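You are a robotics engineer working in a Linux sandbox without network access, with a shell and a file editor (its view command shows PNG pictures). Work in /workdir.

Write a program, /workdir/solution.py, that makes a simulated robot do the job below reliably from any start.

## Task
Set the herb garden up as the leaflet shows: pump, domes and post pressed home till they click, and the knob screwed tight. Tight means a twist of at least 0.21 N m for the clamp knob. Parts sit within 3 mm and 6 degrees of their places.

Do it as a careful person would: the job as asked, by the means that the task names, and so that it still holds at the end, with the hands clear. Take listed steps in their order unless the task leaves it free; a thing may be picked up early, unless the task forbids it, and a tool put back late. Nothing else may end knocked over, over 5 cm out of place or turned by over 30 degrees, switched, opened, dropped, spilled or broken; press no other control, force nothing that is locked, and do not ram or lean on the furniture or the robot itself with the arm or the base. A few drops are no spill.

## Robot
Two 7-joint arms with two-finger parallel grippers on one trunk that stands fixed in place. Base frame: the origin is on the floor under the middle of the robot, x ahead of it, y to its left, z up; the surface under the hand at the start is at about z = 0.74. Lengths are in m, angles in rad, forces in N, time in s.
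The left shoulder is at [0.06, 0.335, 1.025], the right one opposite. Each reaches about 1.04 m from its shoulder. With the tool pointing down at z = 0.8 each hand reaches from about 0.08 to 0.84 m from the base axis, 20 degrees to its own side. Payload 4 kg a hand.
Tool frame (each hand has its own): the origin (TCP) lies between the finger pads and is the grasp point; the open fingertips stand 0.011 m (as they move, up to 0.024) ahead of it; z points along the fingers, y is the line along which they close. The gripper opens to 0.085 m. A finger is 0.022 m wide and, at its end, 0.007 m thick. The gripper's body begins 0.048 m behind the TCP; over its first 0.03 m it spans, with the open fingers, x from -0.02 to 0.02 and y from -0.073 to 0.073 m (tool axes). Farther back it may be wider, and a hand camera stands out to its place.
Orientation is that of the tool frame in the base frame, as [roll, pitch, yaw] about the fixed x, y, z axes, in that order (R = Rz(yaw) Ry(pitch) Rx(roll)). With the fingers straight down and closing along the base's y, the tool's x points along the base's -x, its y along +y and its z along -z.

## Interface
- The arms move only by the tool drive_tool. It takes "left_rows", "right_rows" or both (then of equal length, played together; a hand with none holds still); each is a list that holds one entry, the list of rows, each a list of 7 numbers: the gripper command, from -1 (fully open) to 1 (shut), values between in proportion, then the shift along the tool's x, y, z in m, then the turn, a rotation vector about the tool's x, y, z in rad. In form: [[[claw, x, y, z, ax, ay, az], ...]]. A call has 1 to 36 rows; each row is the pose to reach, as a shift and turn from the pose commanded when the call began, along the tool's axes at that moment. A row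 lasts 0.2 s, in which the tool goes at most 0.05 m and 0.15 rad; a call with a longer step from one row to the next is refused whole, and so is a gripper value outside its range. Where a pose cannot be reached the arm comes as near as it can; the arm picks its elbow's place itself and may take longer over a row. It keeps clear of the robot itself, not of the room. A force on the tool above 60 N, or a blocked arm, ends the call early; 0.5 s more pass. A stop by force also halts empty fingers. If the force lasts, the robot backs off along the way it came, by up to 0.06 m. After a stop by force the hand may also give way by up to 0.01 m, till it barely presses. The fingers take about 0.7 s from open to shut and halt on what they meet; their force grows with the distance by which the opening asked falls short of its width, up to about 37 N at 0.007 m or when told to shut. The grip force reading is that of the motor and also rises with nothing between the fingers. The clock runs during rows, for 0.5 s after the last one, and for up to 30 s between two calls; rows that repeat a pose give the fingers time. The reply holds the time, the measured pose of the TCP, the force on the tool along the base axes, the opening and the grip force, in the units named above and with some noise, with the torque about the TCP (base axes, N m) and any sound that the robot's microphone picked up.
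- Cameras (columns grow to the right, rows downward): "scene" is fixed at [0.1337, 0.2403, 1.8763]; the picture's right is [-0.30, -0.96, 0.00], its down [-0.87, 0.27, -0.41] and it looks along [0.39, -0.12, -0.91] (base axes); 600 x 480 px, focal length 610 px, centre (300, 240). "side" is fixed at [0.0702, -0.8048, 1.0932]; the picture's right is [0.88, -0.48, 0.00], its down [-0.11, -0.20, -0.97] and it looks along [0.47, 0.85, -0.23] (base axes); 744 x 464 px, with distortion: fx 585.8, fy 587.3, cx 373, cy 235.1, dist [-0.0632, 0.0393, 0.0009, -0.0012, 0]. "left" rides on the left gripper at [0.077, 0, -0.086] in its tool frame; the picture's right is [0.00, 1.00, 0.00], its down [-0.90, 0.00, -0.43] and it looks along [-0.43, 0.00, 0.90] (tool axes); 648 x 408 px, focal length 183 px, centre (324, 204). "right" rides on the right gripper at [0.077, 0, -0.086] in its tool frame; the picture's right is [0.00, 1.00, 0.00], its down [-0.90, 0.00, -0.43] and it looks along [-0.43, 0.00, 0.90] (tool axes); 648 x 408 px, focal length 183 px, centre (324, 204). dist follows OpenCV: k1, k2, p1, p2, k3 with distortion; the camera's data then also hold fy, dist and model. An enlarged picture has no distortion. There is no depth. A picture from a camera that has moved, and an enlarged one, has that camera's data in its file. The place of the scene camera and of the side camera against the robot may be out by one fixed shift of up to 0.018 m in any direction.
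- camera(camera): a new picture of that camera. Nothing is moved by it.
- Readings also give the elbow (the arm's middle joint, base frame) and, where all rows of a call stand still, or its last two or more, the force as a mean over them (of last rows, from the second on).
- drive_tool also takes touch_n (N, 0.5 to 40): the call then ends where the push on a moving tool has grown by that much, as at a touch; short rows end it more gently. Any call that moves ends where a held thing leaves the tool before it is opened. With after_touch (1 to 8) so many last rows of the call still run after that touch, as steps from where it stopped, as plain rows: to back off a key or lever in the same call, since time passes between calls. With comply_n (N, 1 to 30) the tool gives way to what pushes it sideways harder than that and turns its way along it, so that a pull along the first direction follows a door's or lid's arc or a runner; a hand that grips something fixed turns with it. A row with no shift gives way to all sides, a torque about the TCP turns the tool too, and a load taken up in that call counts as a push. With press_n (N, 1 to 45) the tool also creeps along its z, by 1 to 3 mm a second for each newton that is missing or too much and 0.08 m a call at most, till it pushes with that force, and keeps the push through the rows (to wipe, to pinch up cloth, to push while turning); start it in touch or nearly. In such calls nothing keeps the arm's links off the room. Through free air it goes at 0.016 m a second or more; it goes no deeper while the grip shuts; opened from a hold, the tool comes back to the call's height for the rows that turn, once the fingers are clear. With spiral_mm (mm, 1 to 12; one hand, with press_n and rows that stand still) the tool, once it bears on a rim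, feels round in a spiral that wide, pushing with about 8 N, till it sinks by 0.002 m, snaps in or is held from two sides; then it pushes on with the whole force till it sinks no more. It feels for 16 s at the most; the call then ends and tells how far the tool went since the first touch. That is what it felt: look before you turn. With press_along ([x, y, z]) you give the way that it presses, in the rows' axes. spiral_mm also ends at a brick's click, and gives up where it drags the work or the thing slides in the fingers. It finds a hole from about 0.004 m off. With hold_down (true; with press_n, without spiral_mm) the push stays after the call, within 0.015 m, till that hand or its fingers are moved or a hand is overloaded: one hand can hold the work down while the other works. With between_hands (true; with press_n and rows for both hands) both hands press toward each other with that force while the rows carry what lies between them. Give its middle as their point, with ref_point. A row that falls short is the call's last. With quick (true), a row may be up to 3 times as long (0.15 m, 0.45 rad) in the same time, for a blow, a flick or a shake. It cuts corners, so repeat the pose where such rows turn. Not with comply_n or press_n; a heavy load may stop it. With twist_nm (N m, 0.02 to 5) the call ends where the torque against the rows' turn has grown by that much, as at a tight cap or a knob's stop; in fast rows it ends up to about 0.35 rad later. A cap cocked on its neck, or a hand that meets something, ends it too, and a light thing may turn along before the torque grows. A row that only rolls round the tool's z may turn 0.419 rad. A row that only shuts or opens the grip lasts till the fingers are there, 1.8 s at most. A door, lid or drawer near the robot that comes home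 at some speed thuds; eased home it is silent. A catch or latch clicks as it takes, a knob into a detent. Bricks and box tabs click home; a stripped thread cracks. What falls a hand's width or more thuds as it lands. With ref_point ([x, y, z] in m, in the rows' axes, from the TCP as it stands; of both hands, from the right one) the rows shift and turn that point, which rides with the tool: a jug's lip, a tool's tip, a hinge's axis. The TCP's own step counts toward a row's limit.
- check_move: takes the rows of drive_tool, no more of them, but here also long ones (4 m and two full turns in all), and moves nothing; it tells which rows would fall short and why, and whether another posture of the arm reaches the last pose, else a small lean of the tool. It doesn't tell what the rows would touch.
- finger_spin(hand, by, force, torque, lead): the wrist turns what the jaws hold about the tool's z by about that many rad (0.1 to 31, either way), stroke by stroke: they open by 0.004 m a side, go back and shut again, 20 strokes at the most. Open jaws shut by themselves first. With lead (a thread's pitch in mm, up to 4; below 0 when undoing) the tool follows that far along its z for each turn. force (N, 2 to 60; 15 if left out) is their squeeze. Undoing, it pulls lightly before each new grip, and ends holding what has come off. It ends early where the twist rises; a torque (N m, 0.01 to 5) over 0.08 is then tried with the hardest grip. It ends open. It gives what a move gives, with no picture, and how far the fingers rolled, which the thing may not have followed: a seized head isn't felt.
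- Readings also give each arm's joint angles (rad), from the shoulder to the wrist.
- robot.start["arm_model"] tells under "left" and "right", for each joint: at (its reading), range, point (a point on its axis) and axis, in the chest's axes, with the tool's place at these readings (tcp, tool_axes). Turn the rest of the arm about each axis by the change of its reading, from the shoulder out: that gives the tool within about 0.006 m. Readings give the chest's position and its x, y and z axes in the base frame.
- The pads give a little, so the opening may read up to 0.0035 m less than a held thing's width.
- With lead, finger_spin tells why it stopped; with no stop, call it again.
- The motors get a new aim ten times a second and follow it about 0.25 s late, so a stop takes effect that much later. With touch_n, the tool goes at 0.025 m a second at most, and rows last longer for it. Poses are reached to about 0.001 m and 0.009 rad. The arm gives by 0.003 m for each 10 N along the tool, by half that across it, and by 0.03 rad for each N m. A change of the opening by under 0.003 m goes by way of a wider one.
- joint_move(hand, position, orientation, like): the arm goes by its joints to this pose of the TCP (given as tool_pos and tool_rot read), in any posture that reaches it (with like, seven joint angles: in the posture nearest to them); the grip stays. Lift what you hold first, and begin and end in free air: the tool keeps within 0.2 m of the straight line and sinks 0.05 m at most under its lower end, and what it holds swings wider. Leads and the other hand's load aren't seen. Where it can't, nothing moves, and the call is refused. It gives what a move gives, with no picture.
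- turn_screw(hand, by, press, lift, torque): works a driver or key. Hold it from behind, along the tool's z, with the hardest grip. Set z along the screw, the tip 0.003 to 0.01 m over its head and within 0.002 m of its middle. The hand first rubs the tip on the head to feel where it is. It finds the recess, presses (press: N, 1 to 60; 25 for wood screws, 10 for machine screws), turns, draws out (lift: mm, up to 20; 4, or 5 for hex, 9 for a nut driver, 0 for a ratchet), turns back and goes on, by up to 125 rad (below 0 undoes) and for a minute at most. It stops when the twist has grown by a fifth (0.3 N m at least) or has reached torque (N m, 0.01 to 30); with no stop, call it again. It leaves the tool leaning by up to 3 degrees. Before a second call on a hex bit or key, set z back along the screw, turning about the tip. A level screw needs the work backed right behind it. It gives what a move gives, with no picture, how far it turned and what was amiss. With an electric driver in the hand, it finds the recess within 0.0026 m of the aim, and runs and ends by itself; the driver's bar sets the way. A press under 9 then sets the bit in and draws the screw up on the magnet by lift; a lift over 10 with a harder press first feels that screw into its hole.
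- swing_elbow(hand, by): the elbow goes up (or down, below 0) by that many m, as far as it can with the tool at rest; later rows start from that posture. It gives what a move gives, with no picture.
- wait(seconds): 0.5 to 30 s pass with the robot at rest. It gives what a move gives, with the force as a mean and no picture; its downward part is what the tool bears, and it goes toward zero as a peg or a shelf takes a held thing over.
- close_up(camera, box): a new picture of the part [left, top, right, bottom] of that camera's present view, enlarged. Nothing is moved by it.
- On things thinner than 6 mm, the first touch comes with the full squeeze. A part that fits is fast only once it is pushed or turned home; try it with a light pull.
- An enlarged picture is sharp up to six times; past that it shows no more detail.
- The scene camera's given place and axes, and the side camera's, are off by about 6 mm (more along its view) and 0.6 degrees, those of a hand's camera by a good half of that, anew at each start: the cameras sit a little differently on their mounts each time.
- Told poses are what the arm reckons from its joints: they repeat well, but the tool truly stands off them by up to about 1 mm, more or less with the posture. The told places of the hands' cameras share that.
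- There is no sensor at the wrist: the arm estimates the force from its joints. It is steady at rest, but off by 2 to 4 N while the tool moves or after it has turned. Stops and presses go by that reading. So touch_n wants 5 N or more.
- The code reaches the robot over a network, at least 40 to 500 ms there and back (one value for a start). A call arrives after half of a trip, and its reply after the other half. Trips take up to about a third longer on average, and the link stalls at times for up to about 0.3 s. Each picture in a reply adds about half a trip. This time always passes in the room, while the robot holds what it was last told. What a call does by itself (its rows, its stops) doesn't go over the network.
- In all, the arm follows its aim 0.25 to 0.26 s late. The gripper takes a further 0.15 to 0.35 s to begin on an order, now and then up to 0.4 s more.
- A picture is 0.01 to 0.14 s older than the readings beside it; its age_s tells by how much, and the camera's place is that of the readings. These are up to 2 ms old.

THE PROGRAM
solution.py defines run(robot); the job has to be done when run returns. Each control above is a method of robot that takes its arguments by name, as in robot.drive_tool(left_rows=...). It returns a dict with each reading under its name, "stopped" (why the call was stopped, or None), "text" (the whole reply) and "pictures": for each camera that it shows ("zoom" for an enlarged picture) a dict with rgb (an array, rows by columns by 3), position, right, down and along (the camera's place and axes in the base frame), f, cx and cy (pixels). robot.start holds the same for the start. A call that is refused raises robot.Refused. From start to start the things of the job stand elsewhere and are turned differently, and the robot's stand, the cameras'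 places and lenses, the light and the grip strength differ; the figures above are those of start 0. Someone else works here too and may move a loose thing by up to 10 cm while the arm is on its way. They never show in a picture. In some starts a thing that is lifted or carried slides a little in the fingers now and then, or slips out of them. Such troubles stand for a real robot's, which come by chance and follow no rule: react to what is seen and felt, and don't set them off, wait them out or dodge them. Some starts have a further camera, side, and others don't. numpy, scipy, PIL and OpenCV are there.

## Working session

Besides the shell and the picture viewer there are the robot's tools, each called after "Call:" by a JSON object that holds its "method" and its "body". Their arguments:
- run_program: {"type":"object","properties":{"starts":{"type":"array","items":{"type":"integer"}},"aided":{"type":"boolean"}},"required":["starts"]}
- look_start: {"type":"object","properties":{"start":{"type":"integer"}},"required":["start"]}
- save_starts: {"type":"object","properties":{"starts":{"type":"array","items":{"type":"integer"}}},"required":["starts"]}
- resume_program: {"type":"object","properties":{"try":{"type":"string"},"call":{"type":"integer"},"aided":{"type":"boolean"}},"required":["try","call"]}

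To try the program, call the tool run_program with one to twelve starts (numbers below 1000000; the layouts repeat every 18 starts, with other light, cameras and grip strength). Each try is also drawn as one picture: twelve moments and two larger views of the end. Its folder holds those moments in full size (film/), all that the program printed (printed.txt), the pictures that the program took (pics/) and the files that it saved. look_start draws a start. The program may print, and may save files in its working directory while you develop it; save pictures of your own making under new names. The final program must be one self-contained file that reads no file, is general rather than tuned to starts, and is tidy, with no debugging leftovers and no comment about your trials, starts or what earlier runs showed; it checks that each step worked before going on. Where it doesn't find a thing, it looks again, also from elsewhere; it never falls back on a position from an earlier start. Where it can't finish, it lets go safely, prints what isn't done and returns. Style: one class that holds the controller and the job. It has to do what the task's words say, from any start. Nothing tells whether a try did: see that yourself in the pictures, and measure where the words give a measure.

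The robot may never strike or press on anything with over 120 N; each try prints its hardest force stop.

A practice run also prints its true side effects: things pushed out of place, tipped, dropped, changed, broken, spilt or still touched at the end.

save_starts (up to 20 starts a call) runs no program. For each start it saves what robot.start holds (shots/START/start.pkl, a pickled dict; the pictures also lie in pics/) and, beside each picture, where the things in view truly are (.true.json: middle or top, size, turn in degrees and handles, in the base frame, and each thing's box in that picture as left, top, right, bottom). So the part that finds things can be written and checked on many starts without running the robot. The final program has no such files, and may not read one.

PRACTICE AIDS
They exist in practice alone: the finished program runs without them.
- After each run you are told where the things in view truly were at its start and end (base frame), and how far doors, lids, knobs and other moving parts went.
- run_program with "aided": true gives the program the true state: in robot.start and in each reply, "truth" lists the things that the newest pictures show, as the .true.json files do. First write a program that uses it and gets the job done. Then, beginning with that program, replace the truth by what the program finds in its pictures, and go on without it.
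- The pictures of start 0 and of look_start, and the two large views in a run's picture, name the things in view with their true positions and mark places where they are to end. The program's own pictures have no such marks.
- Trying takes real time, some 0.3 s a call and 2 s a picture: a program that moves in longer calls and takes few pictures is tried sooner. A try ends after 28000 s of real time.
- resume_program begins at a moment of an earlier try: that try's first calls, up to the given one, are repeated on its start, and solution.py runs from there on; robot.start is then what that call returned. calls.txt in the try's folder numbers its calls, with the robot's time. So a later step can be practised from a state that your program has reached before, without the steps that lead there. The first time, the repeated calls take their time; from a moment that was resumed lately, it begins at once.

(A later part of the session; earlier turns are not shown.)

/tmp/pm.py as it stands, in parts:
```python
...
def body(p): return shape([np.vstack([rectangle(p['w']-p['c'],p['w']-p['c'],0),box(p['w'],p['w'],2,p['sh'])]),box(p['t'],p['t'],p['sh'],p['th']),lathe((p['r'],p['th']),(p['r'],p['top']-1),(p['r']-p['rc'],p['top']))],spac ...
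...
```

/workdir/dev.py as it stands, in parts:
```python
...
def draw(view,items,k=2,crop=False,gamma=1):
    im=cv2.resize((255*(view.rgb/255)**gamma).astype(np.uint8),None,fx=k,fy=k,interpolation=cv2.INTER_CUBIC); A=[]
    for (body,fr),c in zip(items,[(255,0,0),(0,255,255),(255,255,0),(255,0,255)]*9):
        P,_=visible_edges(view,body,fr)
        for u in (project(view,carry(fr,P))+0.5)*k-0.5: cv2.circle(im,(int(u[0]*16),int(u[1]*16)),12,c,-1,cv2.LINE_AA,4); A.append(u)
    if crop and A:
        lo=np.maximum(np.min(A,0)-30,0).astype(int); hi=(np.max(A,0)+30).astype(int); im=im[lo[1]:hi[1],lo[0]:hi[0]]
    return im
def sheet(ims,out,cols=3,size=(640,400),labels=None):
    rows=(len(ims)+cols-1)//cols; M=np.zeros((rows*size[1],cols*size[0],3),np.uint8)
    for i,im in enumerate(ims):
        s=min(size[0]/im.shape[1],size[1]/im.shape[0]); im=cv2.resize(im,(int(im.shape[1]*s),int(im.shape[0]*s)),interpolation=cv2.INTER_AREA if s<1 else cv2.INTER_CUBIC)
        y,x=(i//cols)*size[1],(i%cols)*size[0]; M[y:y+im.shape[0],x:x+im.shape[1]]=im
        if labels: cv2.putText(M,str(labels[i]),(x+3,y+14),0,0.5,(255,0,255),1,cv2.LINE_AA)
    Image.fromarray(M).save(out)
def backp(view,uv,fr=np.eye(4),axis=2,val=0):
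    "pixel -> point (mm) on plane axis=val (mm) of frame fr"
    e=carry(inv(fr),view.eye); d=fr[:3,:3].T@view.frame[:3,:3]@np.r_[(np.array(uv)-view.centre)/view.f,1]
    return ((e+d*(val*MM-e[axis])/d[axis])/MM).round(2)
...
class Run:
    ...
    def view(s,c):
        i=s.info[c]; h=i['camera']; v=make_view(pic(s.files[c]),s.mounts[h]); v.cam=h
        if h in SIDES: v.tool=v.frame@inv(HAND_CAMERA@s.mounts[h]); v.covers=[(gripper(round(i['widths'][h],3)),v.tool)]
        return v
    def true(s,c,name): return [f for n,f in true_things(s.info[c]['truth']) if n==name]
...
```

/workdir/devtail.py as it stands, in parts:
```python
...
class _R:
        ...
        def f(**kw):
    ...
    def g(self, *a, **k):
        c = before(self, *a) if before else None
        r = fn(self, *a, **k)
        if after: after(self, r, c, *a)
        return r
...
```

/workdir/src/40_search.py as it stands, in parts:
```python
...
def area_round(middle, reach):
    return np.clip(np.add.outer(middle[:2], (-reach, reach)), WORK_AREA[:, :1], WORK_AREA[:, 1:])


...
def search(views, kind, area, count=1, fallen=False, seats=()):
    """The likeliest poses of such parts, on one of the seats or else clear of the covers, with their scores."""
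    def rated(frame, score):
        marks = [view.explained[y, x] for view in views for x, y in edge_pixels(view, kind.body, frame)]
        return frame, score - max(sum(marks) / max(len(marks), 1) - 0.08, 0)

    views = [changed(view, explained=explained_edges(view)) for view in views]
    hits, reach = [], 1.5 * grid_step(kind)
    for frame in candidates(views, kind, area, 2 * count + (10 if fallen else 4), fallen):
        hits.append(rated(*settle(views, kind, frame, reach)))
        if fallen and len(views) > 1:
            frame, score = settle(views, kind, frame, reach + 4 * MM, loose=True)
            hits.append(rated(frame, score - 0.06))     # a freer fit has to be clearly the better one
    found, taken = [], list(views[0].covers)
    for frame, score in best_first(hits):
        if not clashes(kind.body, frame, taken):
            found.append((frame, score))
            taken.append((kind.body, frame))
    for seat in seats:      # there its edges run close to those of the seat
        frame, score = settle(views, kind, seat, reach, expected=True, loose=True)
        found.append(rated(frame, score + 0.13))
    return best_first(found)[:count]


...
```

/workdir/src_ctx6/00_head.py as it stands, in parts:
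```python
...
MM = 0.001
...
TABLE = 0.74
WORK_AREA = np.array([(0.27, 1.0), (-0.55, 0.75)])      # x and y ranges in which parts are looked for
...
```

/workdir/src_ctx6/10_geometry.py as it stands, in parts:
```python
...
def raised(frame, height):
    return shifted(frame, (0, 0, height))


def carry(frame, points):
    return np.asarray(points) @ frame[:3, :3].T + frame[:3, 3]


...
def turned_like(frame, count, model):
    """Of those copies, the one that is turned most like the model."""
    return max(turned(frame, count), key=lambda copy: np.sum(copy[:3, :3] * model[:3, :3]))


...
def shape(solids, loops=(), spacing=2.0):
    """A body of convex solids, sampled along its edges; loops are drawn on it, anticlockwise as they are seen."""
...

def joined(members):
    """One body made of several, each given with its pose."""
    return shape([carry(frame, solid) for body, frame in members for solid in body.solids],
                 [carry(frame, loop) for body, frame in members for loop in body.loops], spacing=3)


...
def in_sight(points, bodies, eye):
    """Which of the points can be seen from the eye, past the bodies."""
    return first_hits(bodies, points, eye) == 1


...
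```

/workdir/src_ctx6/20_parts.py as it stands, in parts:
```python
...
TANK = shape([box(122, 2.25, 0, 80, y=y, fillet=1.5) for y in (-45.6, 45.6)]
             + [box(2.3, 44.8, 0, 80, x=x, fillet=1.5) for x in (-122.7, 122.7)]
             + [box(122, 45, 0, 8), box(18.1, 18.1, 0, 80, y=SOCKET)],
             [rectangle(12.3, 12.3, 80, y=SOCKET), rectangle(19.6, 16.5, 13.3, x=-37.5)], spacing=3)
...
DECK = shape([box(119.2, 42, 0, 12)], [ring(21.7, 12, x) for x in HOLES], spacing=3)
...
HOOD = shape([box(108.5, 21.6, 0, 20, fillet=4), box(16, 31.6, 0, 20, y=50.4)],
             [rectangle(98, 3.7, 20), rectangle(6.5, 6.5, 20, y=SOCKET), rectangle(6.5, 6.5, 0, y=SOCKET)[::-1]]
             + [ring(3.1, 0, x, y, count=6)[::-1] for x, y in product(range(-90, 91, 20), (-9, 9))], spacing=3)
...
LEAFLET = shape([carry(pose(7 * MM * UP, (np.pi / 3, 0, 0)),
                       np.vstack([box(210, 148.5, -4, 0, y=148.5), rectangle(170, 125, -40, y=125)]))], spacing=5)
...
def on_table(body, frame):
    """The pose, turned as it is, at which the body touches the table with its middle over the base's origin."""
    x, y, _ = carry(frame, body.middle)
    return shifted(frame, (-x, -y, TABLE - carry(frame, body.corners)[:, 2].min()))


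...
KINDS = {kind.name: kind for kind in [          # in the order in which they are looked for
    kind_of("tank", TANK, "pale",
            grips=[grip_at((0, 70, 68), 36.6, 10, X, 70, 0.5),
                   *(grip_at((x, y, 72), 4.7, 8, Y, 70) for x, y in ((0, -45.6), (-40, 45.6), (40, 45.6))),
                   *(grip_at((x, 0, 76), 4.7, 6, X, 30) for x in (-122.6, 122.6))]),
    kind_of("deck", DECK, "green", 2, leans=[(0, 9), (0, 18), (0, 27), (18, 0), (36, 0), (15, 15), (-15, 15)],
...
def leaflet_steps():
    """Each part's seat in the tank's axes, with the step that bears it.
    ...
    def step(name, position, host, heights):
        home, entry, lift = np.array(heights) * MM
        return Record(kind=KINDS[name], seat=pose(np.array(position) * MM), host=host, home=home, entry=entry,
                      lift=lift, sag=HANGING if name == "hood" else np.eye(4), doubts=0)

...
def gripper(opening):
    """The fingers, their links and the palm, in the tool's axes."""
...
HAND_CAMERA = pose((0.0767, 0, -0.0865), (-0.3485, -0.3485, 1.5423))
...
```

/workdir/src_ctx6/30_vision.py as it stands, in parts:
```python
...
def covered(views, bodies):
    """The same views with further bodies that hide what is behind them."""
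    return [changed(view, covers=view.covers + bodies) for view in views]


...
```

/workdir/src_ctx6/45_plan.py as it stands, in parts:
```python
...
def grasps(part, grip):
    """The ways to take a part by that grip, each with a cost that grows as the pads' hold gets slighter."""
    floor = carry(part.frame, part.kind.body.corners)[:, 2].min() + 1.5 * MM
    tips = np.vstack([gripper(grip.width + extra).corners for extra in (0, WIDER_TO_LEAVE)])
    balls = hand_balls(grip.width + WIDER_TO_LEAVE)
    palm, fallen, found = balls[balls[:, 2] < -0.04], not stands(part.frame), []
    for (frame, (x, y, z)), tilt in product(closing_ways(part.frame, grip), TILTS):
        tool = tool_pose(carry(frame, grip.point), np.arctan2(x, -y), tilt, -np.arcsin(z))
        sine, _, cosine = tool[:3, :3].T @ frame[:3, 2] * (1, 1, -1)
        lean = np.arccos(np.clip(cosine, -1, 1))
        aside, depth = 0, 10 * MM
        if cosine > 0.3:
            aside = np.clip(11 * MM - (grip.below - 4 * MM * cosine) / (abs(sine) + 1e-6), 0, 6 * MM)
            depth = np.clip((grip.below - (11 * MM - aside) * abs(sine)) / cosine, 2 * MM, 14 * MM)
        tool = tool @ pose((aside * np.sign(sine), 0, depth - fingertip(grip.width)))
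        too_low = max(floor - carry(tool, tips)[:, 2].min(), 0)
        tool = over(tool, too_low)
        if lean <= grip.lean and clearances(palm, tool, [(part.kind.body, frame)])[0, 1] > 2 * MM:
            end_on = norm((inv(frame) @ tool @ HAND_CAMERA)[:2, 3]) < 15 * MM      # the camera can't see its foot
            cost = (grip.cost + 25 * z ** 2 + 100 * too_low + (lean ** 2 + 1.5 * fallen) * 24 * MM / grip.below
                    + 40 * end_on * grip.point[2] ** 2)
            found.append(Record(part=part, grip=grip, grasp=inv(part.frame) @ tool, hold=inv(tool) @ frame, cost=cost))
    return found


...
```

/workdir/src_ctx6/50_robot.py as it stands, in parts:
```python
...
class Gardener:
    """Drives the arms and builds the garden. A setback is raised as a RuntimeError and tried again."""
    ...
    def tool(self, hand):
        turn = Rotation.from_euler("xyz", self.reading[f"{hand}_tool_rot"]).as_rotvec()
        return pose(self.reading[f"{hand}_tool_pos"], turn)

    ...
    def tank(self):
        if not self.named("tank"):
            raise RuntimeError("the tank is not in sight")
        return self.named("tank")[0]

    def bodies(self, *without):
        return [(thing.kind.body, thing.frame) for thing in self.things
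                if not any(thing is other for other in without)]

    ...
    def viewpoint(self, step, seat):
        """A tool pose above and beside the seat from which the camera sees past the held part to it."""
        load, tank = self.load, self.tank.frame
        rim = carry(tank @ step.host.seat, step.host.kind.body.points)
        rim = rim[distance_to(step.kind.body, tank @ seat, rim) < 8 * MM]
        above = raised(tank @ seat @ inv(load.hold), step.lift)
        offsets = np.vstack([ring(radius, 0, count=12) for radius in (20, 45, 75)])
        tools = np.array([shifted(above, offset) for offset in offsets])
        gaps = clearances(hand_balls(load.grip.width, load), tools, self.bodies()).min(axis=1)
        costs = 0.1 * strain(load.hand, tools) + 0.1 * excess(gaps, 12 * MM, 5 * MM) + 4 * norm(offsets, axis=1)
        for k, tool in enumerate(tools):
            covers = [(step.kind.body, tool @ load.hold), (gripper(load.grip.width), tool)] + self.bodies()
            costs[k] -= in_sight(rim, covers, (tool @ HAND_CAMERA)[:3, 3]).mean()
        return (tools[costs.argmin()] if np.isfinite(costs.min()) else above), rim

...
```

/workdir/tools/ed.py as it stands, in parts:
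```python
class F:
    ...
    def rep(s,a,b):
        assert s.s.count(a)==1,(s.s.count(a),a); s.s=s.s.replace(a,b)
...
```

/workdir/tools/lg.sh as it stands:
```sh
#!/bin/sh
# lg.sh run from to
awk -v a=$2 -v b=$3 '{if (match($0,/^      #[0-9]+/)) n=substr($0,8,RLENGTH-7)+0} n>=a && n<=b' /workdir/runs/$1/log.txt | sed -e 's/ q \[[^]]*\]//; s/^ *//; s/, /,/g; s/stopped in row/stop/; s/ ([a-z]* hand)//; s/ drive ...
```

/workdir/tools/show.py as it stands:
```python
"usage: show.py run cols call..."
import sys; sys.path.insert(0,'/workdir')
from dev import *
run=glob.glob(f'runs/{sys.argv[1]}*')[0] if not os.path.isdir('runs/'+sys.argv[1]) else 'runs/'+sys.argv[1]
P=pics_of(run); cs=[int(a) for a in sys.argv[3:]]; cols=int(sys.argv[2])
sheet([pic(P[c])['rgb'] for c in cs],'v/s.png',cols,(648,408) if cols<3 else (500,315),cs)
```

```bash
cd /workdir; cat > /tmp/e.py <<'E'
import sys; sys.path.insert(0,'/workdir/tools')
from ed import F
with F('src/10_geometry.py') as f:
    f.rep('''def joined(members):''','''def lowest(body, frame):
    return carry(frame, body.corners)[:, 2].min()


def joined(members):''')
with F('src/20_parts.py') as f:
    f.rep('TABLE - carry(frame, body.corners)[:, 2].min()','TABLE - lowest(body, frame)')
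with F('src/45_plan.py') as f:
    f.rep('carry(part.frame, part.kind.body.corners)[:, 2].min() + 1.5 * MM','lowest(part.kind.body, part.frame) + 1.5 * MM')
with F('src/40_search.py') as f:
    f.rep('''            hits.append(rated(frame, score - 0.06))     # a freer fit has to be clearly the better one
''','''            sunk = max(TABLE - 3 * MM - lowest(kind.body, frame), 0)
            hits.append(rated(frame, score - 0.06 - 20 * sunk))     # a freer fit has to be clearly the better one
''')
E
python /tmp/e.py
cat > tools/scenetest.py <<'E'
exec(open('/workdir/dev.py').read())
import time
seen=set()
for d in sorted(glob.glob('runs/02[0-9]_*')+glob.glob('runs/03[0-9]_*'))[int(sys.argv[1])::2]:
    n=d[5:]; s=n.split('start')[1]
    if s in seen or not os.path.exists(d+'/dev.pkl'): continue
    try:
        R=Run(n); c=R.scenes()[1]; v=R.scene(c)
        nxt=min(k for k in R.info if k>c+4)
    except Exception as e: continue
    if not R.info[c+4]['truth']: continue
    seen.add(s); out=[]; t0=time.process_time()
    things=R.info[nxt]['things']; B={'tank':TANK,'leaflet':LEAFLET,'hood':HOOD,'deck':DECK}
    for name in ('deck','pump','knob'):
        cov=[(B[a],f) for a,f in things if a in (('tank','leaflet') if name=='deck' else B)]
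        T=R.true(c+4,name)
        hits=search(covered([v],cov),KINDS[name],WORK_AREA,2)
        out.append(name+' '+' '.join('%.2f%s'%(sc,'*' if T and norm((f-T[0])[:2,3])<0.008 else ' ') for f,sc in hits).ljust(12))
    print(n.ljust(12),*out,'%.1fs'%(time.process_time()-t0),flush=True)
E
(python tools/scenetest.py 0 > /tmp/s0.txt 2>&1 & python tools/scenetest.py 1 > /tmp/s1.txt 2>&1; wait); cat /tmp/s0.txt /tmp/s1.txt | sort -t t -k3 -n
```

```text
024_start3   deck 0.89*        pump 0.82*        knob 0.80* 0.31   2.1s
021_start5   deck 0.82*        pump 0.91*        knob 0.65*        2.0s
025_start5   deck 0.82*        pump 0.91*        knob 0.65*        2.3s
021_start6   deck 0.80*        pump 0.86*        knob 0.70*        2.4s
020_start10  deck 0.75*        pump 0.79*        knob 0.67*        2.7s
020_start11  deck 0.93*        pump 0.88*        knob 0.64*        2.4s
020_start12  deck 0.84*        pump 0.80*        knob 0.75*        2.1s
020_start13  deck 0.77*        pump 0.92*        knob 0.74*        2.1s
020_start14  deck 0.90*        pump 0.90*        knob 0.75*        2.2s
021_start14  deck 0.90*        pump 0.90*        knob 0.75*        2.2s
020_start15  deck 0.89*        pump 0.80* 0.17   knob 0.72*        2.2s
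020_start16  deck 0.80*        pump 0.85* 0.23   knob 0.71*        2.2s
020_start17  deck 0.90*        pump 0.91*        knob 0.74* 0.23   2.2s
025_start18  deck 0.95*        pump 0.91*        knob 0.68*        2.3s
025_start19  deck 0.87*        pump 0.70* 0.12   knob 0.66*        3.4s
025_start20  deck 0.87*        pump 0.75*        knob 0.72*        2.3s
025_start21  deck 0.87*        pump 0.77*        knob 0.78*        2.8s
025_start22  deck 0.95*        pump 0.83*        knob 0.64* 0.26   2.4s
027_start23  deck 0.89*        pump 0.90*        knob 0.68*        2.1s
025_start24  deck 0.84*        pump 0.77*        knob 0.77* 0.35   2.4s
026_start24  deck 0.67*        pump 0.85*        knob 0.77*        2.4s
026_start25  deck 0.86*        pump 0.84*        knob 0.66* 0.28   2.5s
026_start26  deck 0.76*        pump 0.73*        knob 0.70*        2.3s
026_start27  deck 0.93*        pump 0.88*        knob 0.60* 0.44   2.7s
027_start27  deck 0.93*        pump 0.88*        knob 0.60*        2.5s
026_start28  deck 0.90*        pump 0.84*        knob 0.78* 0.20   2.3s
027_start28  deck 0.90*        pump 0.84*        knob 0.77* 0.20   2.5s
026_start29  deck 0.83*        pump 0.92*        knob 0.72*        2.1s
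026_start30  deck 0.94*        pump 0.86* 0.31   knob 0.83*        2.6s
027_start31  deck 0.80*        pump 0.84*        knob 0.79*        2.1s
027_start32  deck 0.82*        pump 0.81* 0.19   knob 0.68*        2.2s
027_start33  deck 0.93*        pump 0.85*        knob 0.65*        2.3s
027_start34  deck 0.91*        pump 0.93*        knob 0.73*        2.1s
027_start35  deck 0.87*        pump 0.87*        knob 0.65*        2.1s
```

```bash
cd /workdir; cat tools/insp.py; ls tools
```

```text
"insp.py run lastcall name [draw]: repeat a three-view search"
import sys; sys.path.insert(0,'/workdir')
from dev import *
import time
def insp(run,c,name,show=False):
    R=Run(run); cs=[k for k in sorted(R.info) if k<=c][-3:]; I=R.info[c]; V=covered([R.view(k) for k in cs],R.bodies(c)); K=KINDS[name]
    spot=backp(V[1],np.array(V[1].rgb.shape[1::-1])/2,val=780)*MM; tank=[f for n,f in I['things'] if n=='tank'][0]
    seats=[tank@s.seat@s.sag for s in leaflet_steps() if s.kind is K and not any(n==name and np.allclose(b,s.seat) for n,b in I['built'])]
    t=time.time(); r=search(V,K,area_round(spot,.13),6,True,seats)
    print(run,c,[(t['centre'],t['tilt']) for t in I['truth'] if name in t['name']],*['%.2f %s l%.0f;'%(s,(carry(f,K.body.middle)/MM).round(),np.degrees(np.arccos(f[2,2]))) for f,s in r],'%.0fs'%(time.time()-t))
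    if show: sheet([draw(v,[(K.body,f) for f,s in r[:2]]) for v in V],'v/s.png',3,(500,315))
if __name__=='__main__': insp(sys.argv[1],int(sys.argv[2]),sys.argv[3],len(sys.argv)>4)
cal_cache.py
cal_test.py
calib_deck.py
ed.py
insp.py
lg.sh
mont.py
refit.py
scenetest.py
show.py
stat.py
sum.py
test_load.py
test_right.py
test_route.py
test_search.py
```

```bash
cd /workdir; cat > tools/multitest.py <<'E'
import sys,re; sys.path.insert(0,'/workdir')
from dev import *
jobs=[]
for d in sorted(glob.glob('runs/02[4-9]_*')+glob.glob('runs/03*')):
    if not os.path.exists(d+'/log.txt'): continue
    for l in open(d+'/log.txt'):
        a=re.match(r'\s*search (pump|knob|deck) x3 pic (\d+) (?:(\S+)\[)?',l)
        if a: jobs.append((d[5:],int(a[2]),a[1],a[3]))
for run,c,name,old in jobs[int(sys.argv[1])::2]:
    R=Run(run); cs=[k for k in sorted(R.info) if k<=c][-3:]; I=R.info[c]; V=covered([R.view(k) for k in cs],R.bodies(c)); K=KINDS[name]
    spot=backp(V[1],np.array(V[1].rgb.shape[1::-1])/2,val=780)*MM; tank=[f for n,f in I['things'] if n=='tank']
    nx=[s for s in leaflet_steps()][len(I['built'])]
    seats=[tank[0]@nx.seat@nx.sag] if nx.kind is K and tank else []
    r=search(V,K,area_round(spot,.13),2,True,seats); T=[t for t in I['truth'] if name in t['name']]
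    print(run,c,name,'old',old,'tilt',[t['tilt'] for t in T],*['%.2f l%.0f e%s;'%(s,np.degrees(np.arccos(np.clip(f[2,2],-1,1))),'%.0f'%(norm(carry(f,K.body.middle)-T[0]['centre'])/MM) if T else '-') for f,s in r],flush=True)
E
(python tools/multitest.py 0 > /tmp/s0.txt 2>&1 & python tools/multitest.py 1 > /tmp/s1.txt 2>&1; wait); cat /tmp/s0.txt /tmp/s1.txt | sort -k1,1 -k2,2n
```

```text
024_start6 54 pump old 0.80 tilt [0] 0.81 l0 e1; 0.20 l90 e21;
025_start18 54 pump old 0.86 tilt [0] 0.86 l0 e1; 0.48 l95 e13;
025_start18 75 pump old 0.86 tilt [0] 0.86 l0 e1; 0.13 l0 e347;
025_start20 84 deck old 0.67 tilt [0] 0.57 l3 e4; 0.37 l3 e4;
025_start20 105 deck old 0.70 tilt [0] 0.73 l0 e1; 0.37 l18 e37;
026_start19 81 deck old 0.92 tilt [0] 0.92 l0 e0; 0.43 l36 e24;
026_start28 364 knob old 0.32 tilt [0] 0.45 l90 e496; 0.42 l90 e503;
026_start28 370 knob old 0.29 tilt [0] 0.44 l90 e432; 0.43 l90 e494;
026_start28 377 knob old 0.94 tilt [0] 0.94 l1 e1; 0.47 l90 e203;
026_start30 53 pump old 0.83 tilt [0] 0.83 l0 e1; -0.05 l18 e205;
027_start31 43 knob old 0.83 tilt [0] 0.82 l0 e0; 0.20 l90 e20;
027_start33 43 knob old 0.35 tilt [0] 0.36 l90 e307; 0.34 l90 e288;
027_start33 49 knob old 0.35 tilt [0] 0.36 l90 e309; 0.32 l90 e304;
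027_start33 55 knob old None tilt [0]
027_start33 61 knob old None tilt [0]
027_start33 68 knob old None tilt [0]
027_start33 74 knob old None tilt [0]
027_start33 80 knob old 0.12 tilt [0] 0.11 l90 e534; 0.09 l90 e477;
027_start33 86 knob old None tilt [0]
027_start33 93 knob old None tilt [0]
027_start33 99 knob old None tilt [0]
027_start33 106 knob old 0.78 tilt [0] 0.78 l0 e1;
027_start33 128 pump old 0.60 tilt [0] 0.79 l0 e1; 0.14 l13 e152;
027_start33 177 pump old 0.86 tilt [0] 0.85 l0 e1; 0.01 l11 e154;
```

```bash
cd /workdir; sh tools/lg.sh 027_start27 280 326 170 | sed 's/ q \[[^]]*\]//' | cut -c1-170
```

```text
#280 t678.4 l 22  [0.6295,0.5338,0.841] F [0.1,-2.3,-0.4] w 0.0623
settle hood pic 281 0.93 col 0.83 1.00 (0.4 1.2 0.0|0.0 0.0 0.0)  ERR(-0.4 0.3 0.0 y-0.3 tilt0)
#282 t680.2 l 1  [0.6315,0.5331,0.831] F [-0.3,-2.2,0.7] w 0.0623
#283 t683.7 l 13 12 [0.6314,0.5337,0.7704] F [0.0,-0.9,0.6] w 0.0619
#284 t685.2 l 3 12 [0.6317,0.5338,0.7656] F [0.4,0.2,0.2] w 0.0623
#285 t687.3 l 1  [0.6316,0.5339,0.7659] F [0.6,0.3,-0.3] w 0.0441
#286 t688.6 l 2  [0.6316,0.5339,0.7658] F [0.5,0.2,0.0] w 0.0441
TAKE True w 44.1
#287 t690.7 l 6  [0.6315,0.5341,0.841] F [-0.6,1.0,-1.3] w 0.0441
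#288 t699.1 l 35  [0.6846,0.3104,1.0314] F [-0.2,1.8,-1.4] w 0.0441
load hood pic 289 0.78/0.79 (0.2 0.2 -1.3|0.6 -1.0 -0.2)  ERR(-0.3 0.1 -1.1 y0.5 tilt0)
settle tank pic 289 0.84 col 1.00 0.07 (-1.6 2.4 0.0|0.0 0.0 -0.0)  ERR(-3.8 -2.0 -0.0 y0.0 tilt0)
fit post pic 289 0.41 (0.3 -0.1 -0.0|0.0 0.0 -0.0)  ERR(-4.0 -2.0 -0.9 y1.0 tilt0)
#290 t701.9 l 4  [0.7055,0.269,1.0315] F [-0.6,0.7,-2.8] w 0.0441
#291 t704.6 l 9 8 [0.7058,0.2699,1.0057] F [0.3,0.6,-0.5] w 0.0441
#292 t707.3 l 21 7 [0.7056,0.2698,0.9993] F [0.9,0.8,0.3] w 0.0441 stop 9: TOUCH
#293 t709.0 l 3  [0.7057,0.2693,1.0025] F [0.6,0.3,-1.0] w 0.0441
#294 t711.4 l 19 8 [0.7058,0.2693,0.9995] F [0.7,-0.1,0.7] w 0.0441 stop 7: TOUCH
#295 t713.0 l 3  [0.7051,0.2703,1.0029] F [0.2,-0.5,-0.9] w 0.0441
#296 t715.6 l 19 8 [0.7052,0.2701,0.9988] F [-0.3,0.6,0.5] w 0.0441 stop 8: TOUCH
#297 t717.1 l 3  [0.7058,0.2682,1.0014] F [0.8,0.5,-1.7] w 0.0441
#298 t719.6 l 18 8 [0.7058,0.2682,0.9982] F [-0.2,0.0,0.2] w 0.0441 stop 8: TOUCH
#299 t721.2 l 3  [0.7067,0.2706,1.0004] F [-0.1,0.2,-0.5] w 0.0441
#300 t723.6 l 18 8 [0.7063,0.2707,0.9986] F [-0.2,0.4,0.8] w 0.0441 stop 8: TOUCH
#301 t725.2 l 3  [0.7052,0.2695,1.0008] F [0.8,0.4,-1.7] w 0.0441
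#302 t727.6 l 18 8 [0.7053,0.2689,0.9986] F [0.8,0.6,-0.4] w 0.0441 stop 8: TOUCH
#303 t729.1 l 3  [0.7062,0.2682,1.001] F [0.0,0.1,-0.9] w 0.0441
#304 t731.8 l 18 8 [0.7059,0.2685,0.9978] F [0.1,0.7,-1.2] w 0.0441 stop 8: TOUCH
#305 t733.3 l 3  [0.7058,0.2709,1.0005] F [0.8,0.0,-1.8] w 0.0441
#306 t735.8 l 17 8 [0.7053,0.2707,0.9981] F [0.1,0.6,0.8] w 0.0441 stop 8: TOUCH
#307 t737.4 l 3  [0.7053,0.2684,1.0001] F [2.0,1.4,-0.8] w 0.0441
#308 t739.7 l 17 8 [0.7059,0.2677,0.9981] F [1.3,-0.3,0.4] w 0.0441 stop 7: TOUCH
#309 t741.2 l 3  [0.7065,0.2693,1.0007] F [0.0,-0.7,-0.6] w 0.0441
#310 t743.7 l 18 8 [0.7064,0.2696,0.9977] F [0.5,0.3,0.7] w 0.0441 stop 8: TOUCH
#311 t745.2 l 3  [0.705,0.2705,1.0006] F [2.4,0.0,-1.5] w 0.0441
#312 t747.6 l 17 8 [0.7047,0.271,0.9986] F [2.8,0.7,0.1] w 0.0441 stop 7: TOUCH
#313 t749.1 l 3  [0.7058,0.2671,1.001] F [-0.6,1.2,-0.4] w 0.0441
#314 t751.6 l 18 8 [0.7058,0.2673,0.9973] F [-0.1,0.7,0.1] w 0.0441 stop 8: TOUCH
#315 t753.2 l 3  [0.7066,0.2718,1.001] F [-0.1,1.2,-0.6] w 0.0441
#316 t755.5 l 17 8 [0.7061,0.2721,0.9977] F [-0.3,0.0,1.0] w 0.0441 stop 7: TOUCH
PUSH hood False click False off (2.6 -0.5 16.3|0.2 -0.2 -0.3) #316 t756
#317 t757.0 l 3  [0.7054,0.2691,1.0308] F [0.9,-1.4,-0.8] w 0.0441
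#318 t759.1 l 4  [0.6834,0.3076,1.0314] F [0.0,0.2,-1.5] w 0.0441
load hood pic 319 0.77/0.78 (-0.1 0.4 -0.1|1.8 0.9 0.1)  ERR(-1.0 0.0 -1.6 y0.3 tilt1)
settle tank pic 319 0.83 col 1.00 0.03 (0.7 -3.2 -0.0|0.0 0.0 -0.1)  ERR(-0.8 -0.8 -0.0 y-0.1 tilt0)
fit post pic 319 0.57 (0.3 -0.3 -0.0|0.0 0.0 -0.0)  ERR(-0.8 -0.7 -0.9 y0.9 tilt0)
#320 t761.9 l 4  [0.708,0.2696,1.0318] F [-0.2,-0.1,-0.7] w 0.0441
#321 t764.7 l 9 8 [0.7093,0.2704,1.0061] F [0.1,0.0,-2.3] w 0.0441
#322 t770.2 l 21 7 [0.7085,0.2706,0.9809] F [-0.3,0.4,0.8] w 0.0441 stop 21: TOUCH
PUSH hood True click False off (0.1 0.4 -0.8|0.5 0.4 -0.0) #322 t770
#323 t771.7 l 1  [0.7092,0.2709,0.9811] F [-1.0,0.0,0.1] w 0.0543
#324 t773.0 l 2  [0.7093,0.2709,0.9812] F [-0.9,0.0,0.2] w 0.0543
#325 t774.7 l 4  [0.7092,0.2702,1.0306] F [0.7,-0.3,0.1] w 0.0543
fit hood pic 326 0.83 (-0.8 0.2 -1.8|1.1 -0.9 -0.5)  ERR(-0.5 -0.0 -1.7 y0.4 tilt3)
PLAN knob [580.4 408.8 740.0|y-0.0 l0.0] left grip [ 0.  0. 11.] head 45>10 tilt 0>0 to [650.0 224.0 981.0|y-35.1 l0.0] cost 0.2 0.2s #326
```

```bash
cd /workdir; cat > /tmp/a.py <<'E'
exec(open('/workdir/dev.py').read())
R=Run('027_start27'); ims=[]
for c,n in ((289,319),(319,326)):
    v=R.view(c); I=R.info[n]; B=R.bodies(n); tank=[(b,f) for (a,_),(b,f) in zip(I['things'],B) if a=='tank'][0]
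    v=covered([v],[(HOOD,v.tool@R.info[319]['hold'])])[0]
    ims.append(draw(v,[(R.bodies(c)[[a for a,_ in R.info[c]['things']].index('tank')][0],tank[1])],k=2))
sheet(ims,'v/s.png',1,(1100,690))
E
python /tmp/a.py
```

```text
(no output)
```

View /workdir/v/s.png

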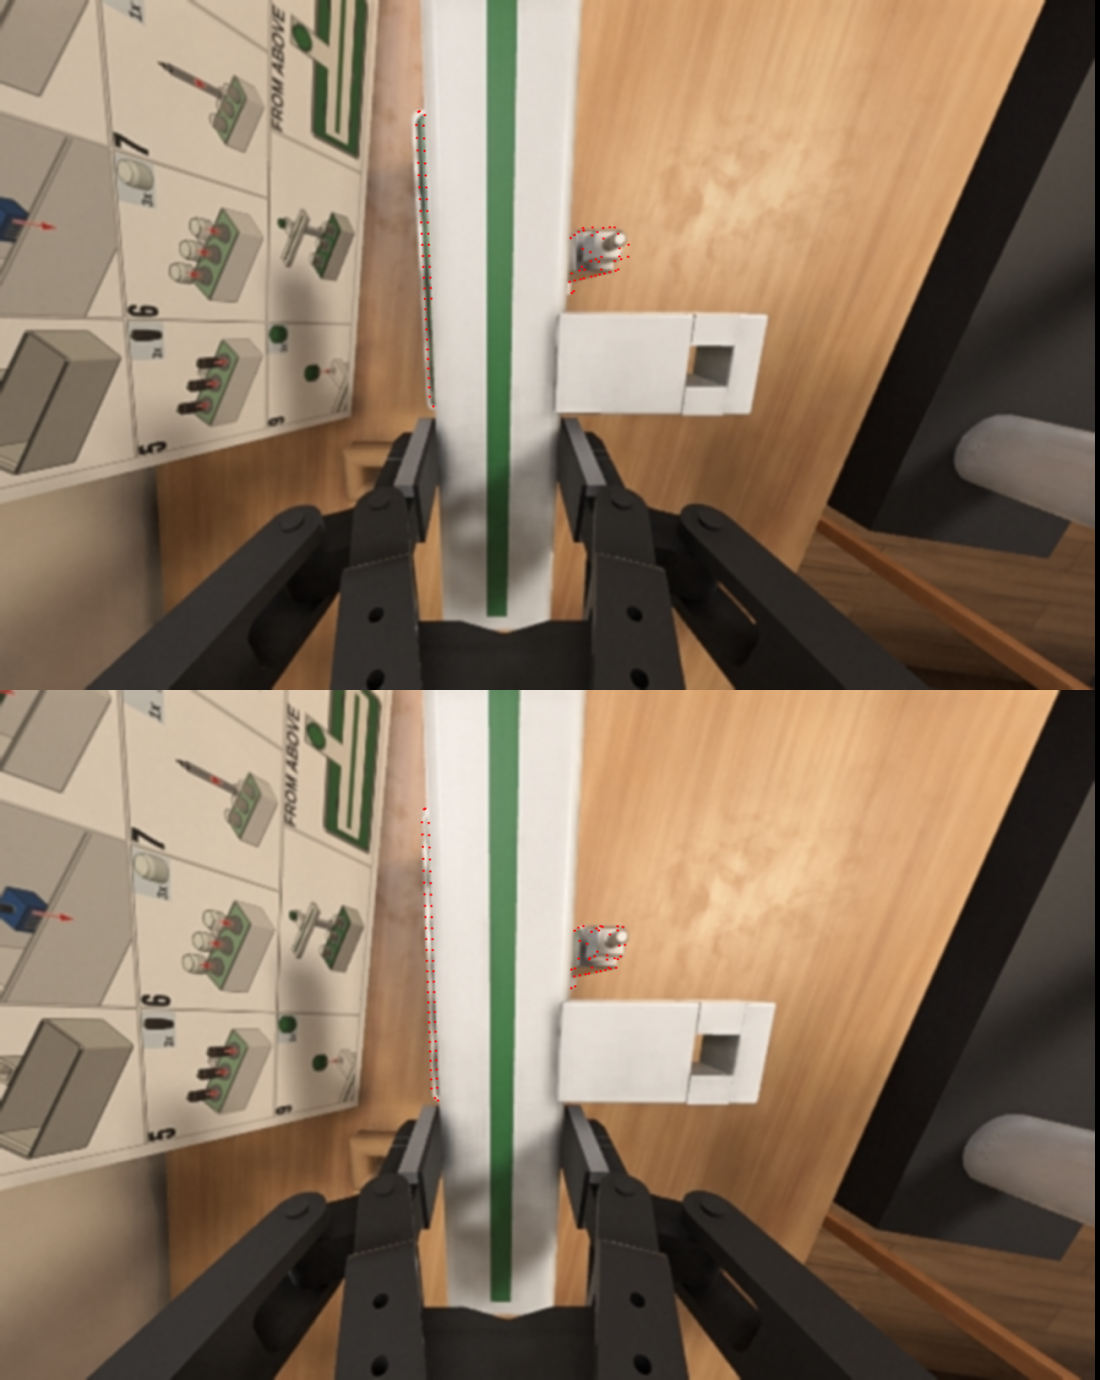

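```bash
cd /workdir; cat > /tmp/e.py <<'E'
import sys; sys.path.insert(0,'/workdir/tools')
from ed import F
with F('src/50_robot.py') as f:
    f.rep('''from which the camera sees past the held part to it."""''','''from which the camera sees it, and the tank, past the held part."""''')
    f.rep('''        above = raised(tank @ seat @ inv(load.hold), step.lift)
''','''        brim = carry(tank, TANK.points[TANK.points[:, 2] > 79.5 * MM][::5])
        above = raised(tank @ seat @ inv(load.hold), step.lift)
''')
    f.rep('''            costs[k] -= in_sight(rim, covers, (tool @ HAND_CAMERA)[:3, 3]).mean()
''','''            eye = (tool @ HAND_CAMERA)[:3, 3]
            costs[k] -= in_sight(rim, covers, eye).mean() + min(in_sight(brim, covers, eye).mean(), 0.45)
''')
E
python /tmp/e.py; cat > /tmp/a.py <<'E'
exec(open('/workdir/dev.py').read())
import re,time
print(len(TANK.points[TANK.points[:, 2] > 79.5 * MM][::5]))
for d in sorted(glob.glob('runs/027_*')+glob.glob('runs/026_*')):
  R=Run(d[5:]); out=[]
  for l in open(d+'/log.txt'):
    a=re.match(r'\s*load (hood|post|knob|deck) pic (\d+)',l)
    if not a: continue
    c=int(a[2]); I=R.info[c]; S=leaflet_steps(); step=S[len(I['built'])]
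    if step.kind.name!=a[1]: continue
    v=R.view(c); g=Gardener.__new__(Gardener); B=R.bodies(c)
    g.things=[Record(kind=Record(name=n,body=b),frame=f) for (n,_),(b,f) in zip(I['things'],B)]
    grip=min(step.kind.grips,key=lambda q:abs(q.width-I['widths'][v.cam]))
    g.load=Record(hand=v.cam,hold=I['hold'],grip=grip,part=Record(kind=step.kind))
    tank=g.tank.frame; seat=turned_like(step.seat,step.kind.symmetry,inv(tank)@v.tool@I['hold'])
    t=time.time(); tool,rim=g.viewpoint(step,seat); t=time.time()-t; brim = carry(tank, TANK.points[TANK.points[:, 2] > 79.5 * MM][::5])
    f=lambda T:'%.2f/%.2f'%tuple(in_sight(P,[(step.kind.body,T@I['hold']),(gripper(grip.width),T)]+B,(T@HAND_CAMERA)[:3,3]).mean() for P in (rim,brim))
    out.append('%s %s>%s'%(a[1],f(v.tool),f(tool)))
  print(d[5:],*out,'%.1f'%t)
E
python /tmp/a.py
```

```text
194
026_start19 deck 0.37/0.42>0.46/0.54 post 0.81/0.98>1.00/0.98 hood 0.54/0.00>0.54/0.00 hood 0.53/0.00>0.53/0.00 knob 0.53/0.38>0.51/0.42 0.3
026_start24 deck 0.37/0.49>0.38/0.50 post 1.00/0.75>1.00/0.74 hood 0.69/0.79>0.69/0.79 knob 0.49/0.82>0.51/0.81 0.3
026_start25 deck 0.38/0.50>0.38/0.50 post 1.00/0.63>1.00/0.64 hood 0.69/0.78>0.69/0.78 knob 0.50/0.63>0.50/0.63 0.3
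026_start26 deck 0.38/0.50>0.38/0.50 post 1.00/0.75>1.00/0.74 hood 0.69/0.78>0.69/0.78 knob 0.50/0.33>0.47/0.45 0.4
026_start27 deck 0.37/0.42>0.45/0.54 post 1.00/0.99>1.00/0.99 hood 0.68/0.26>0.68/0.18 knob 0.50/0.43>0.51/0.42 0.3
026_start28 deck 0.38/0.50>0.38/0.50 post 1.00/0.77>1.00/0.77 hood 0.69/0.78>0.69/0.78 knob 0.53/0.22>0.49/0.43 knob 0.50/0.51>0.50/0.54 knob 0.50/0.51>0.50/0.53 knob 0.50/0.52>0.50/0.54 knob 0.50/0.51>0.50/0.54 0.3
026_start29 deck 0.37/0.49>0.38/0.50 post 0.78/0.64>1.00/0.63 hood 0.72/0.84>0.70/0.84 knob 0.49/0.61>0.50/0.59 0.3
026_start30 deck 0.37/0.42>0.46/0.54 deck 0.37/0.42>0.46/0.54 post 1.00/0.99>1.00/0.99 hood 0.68/0.35>0.68/0.35 knob 0.50/0.42>0.50/0.43 0.3
027_start23 deck 0.38/0.50>0.38/0.50 post 1.00/0.63>1.00/0.64 hood 0.71/0.84>0.71/0.84 knob 0.50/0.53>0.50/0.53 0.3
027_start27 deck 0.37/0.42>0.45/0.54 post 1.00/0.99>1.00/0.99 hood 0.68/0.29>0.68/0.18 hood 0.68/0.02>0.57/0.37 knob 0.48/0.42>0.51/0.42 0.3
027_start28 deck 0.38/0.50>0.38/0.50 post 1.00/0.77>1.00/0.77 hood 0.69/0.78>0.69/0.78 knob 0.54/0.22>0.49/0.47 0.3
027_start31 deck 0.38/0.50>0.38/0.50 post 1.00/0.74>1.00/0.75 hood 0.69/0.79>0.69/0.78 knob 0.50/0.63>0.50/0.63 0.3
027_start32 deck 0.37/0.42>0.45/0.52 post 1.00/0.73>1.00/0.73 hood 0.68/0.27>0.66/0.35 knob 0.50/0.39>0.47/0.59 0.5
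027_start33 deck 0.38/0.50>0.38/0.50 post 1.00/0.76>1.00/0.75 hood 0.68/0.79>0.68/0.79 knob 0.50/0.43>0.50/0.45 0.3
027_start34 deck 0.37/0.42>0.46/0.53 post 1.00/0.87>1.00/0.89 hood 0.68/0.34>0.68/0.34 knob 0.50/0.35>0.49/0.58 0.4
027_start35 deck 0.38/0.50>0.38/0.50 post 1.00/0.76>1.00/0.75 hood 0.69/0.52>0.68/0.52 knob 0.51/0.82>0.51/0.81 0.3
```

```bash
cd /workdir; grep -n -A3 "load hood\|PLAN hood\|PUSH hood" runs/026_start19/log.txt | grep -v '^[0-9]*-  *#' | cut -c1-200; python tools/show.py 026_start19 2 $(grep "load hood" runs/026_start19/log.txt | awk '{print $4}')
```

```text
440:  PLAN hood [659.8 411.4 740.0|y-79.0 l0.0] left grip [-32.   0.  10.] head -79>75 tilt -25>-25 to [687.8 100.7 955.0|y75.3 l0.0] cost 3.2 0.1s #286
442-   settle hood pic 288 0.90 col 0.86 0.73 (-0.8 2.8 -0.0|0.0 0.0 -0.2)  ERR(0.1 -0.7 -0.0 y-0.2 tilt0)
--
460:  PLAN hood [687.6 424.8 740.0|y-82.7 l0.0] left grip [-60.   0.  10.] head -83>75 tilt -37>-37 to [689.6 100.8 955.0|y75.2 l0.0] cost 3.5 0.1s #306
462-   settle hood pic 308 0.87 col 0.88 0.53 (-0.3 0.5 0.0|0.0 0.0 0.1)  ERR(0.0 0.0 0.0 y0.3 tilt0)
--
471:   load hood pic 316 0.60/0.62 (0.2 -0.0 0.5|0.2 -0.4 0.0)  ERR(-0.6 0.0 0.1 y-0.2 tilt0)
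472-   settle tank pic 316 0.00 col 1.00 0.03 (0.0 -0.0 0.0|0.0 0.0 -0.0)  ERR(2.1 0.5 -0.0 y0.2 tilt0)
--
479:   load hood pic 326 0.60/0.60 (-1.2 0.1 -0.8|0.5 0.7 -0.1)  ERR(-1.2 -0.8 -0.3 y0.3 tilt0)
480-   settle tank pic 326 0.91 col 1.00 0.03 (-0.9 2.6 0.0|0.0 0.0 0.1)  ERR(-0.7 0.2 -0.0 y0.3 tilt0)
481-   fit post pic 326 0.76 (-0.1 0.2 0.0|0.0 0.0 -0.0)  ERR(-0.2 0.3 -0.9 y0.3 tilt0)
--
485:  PUSH hood True click False off (-0.7 0.1 0.1|0.4 -0.2 0.1) #329 t736
```

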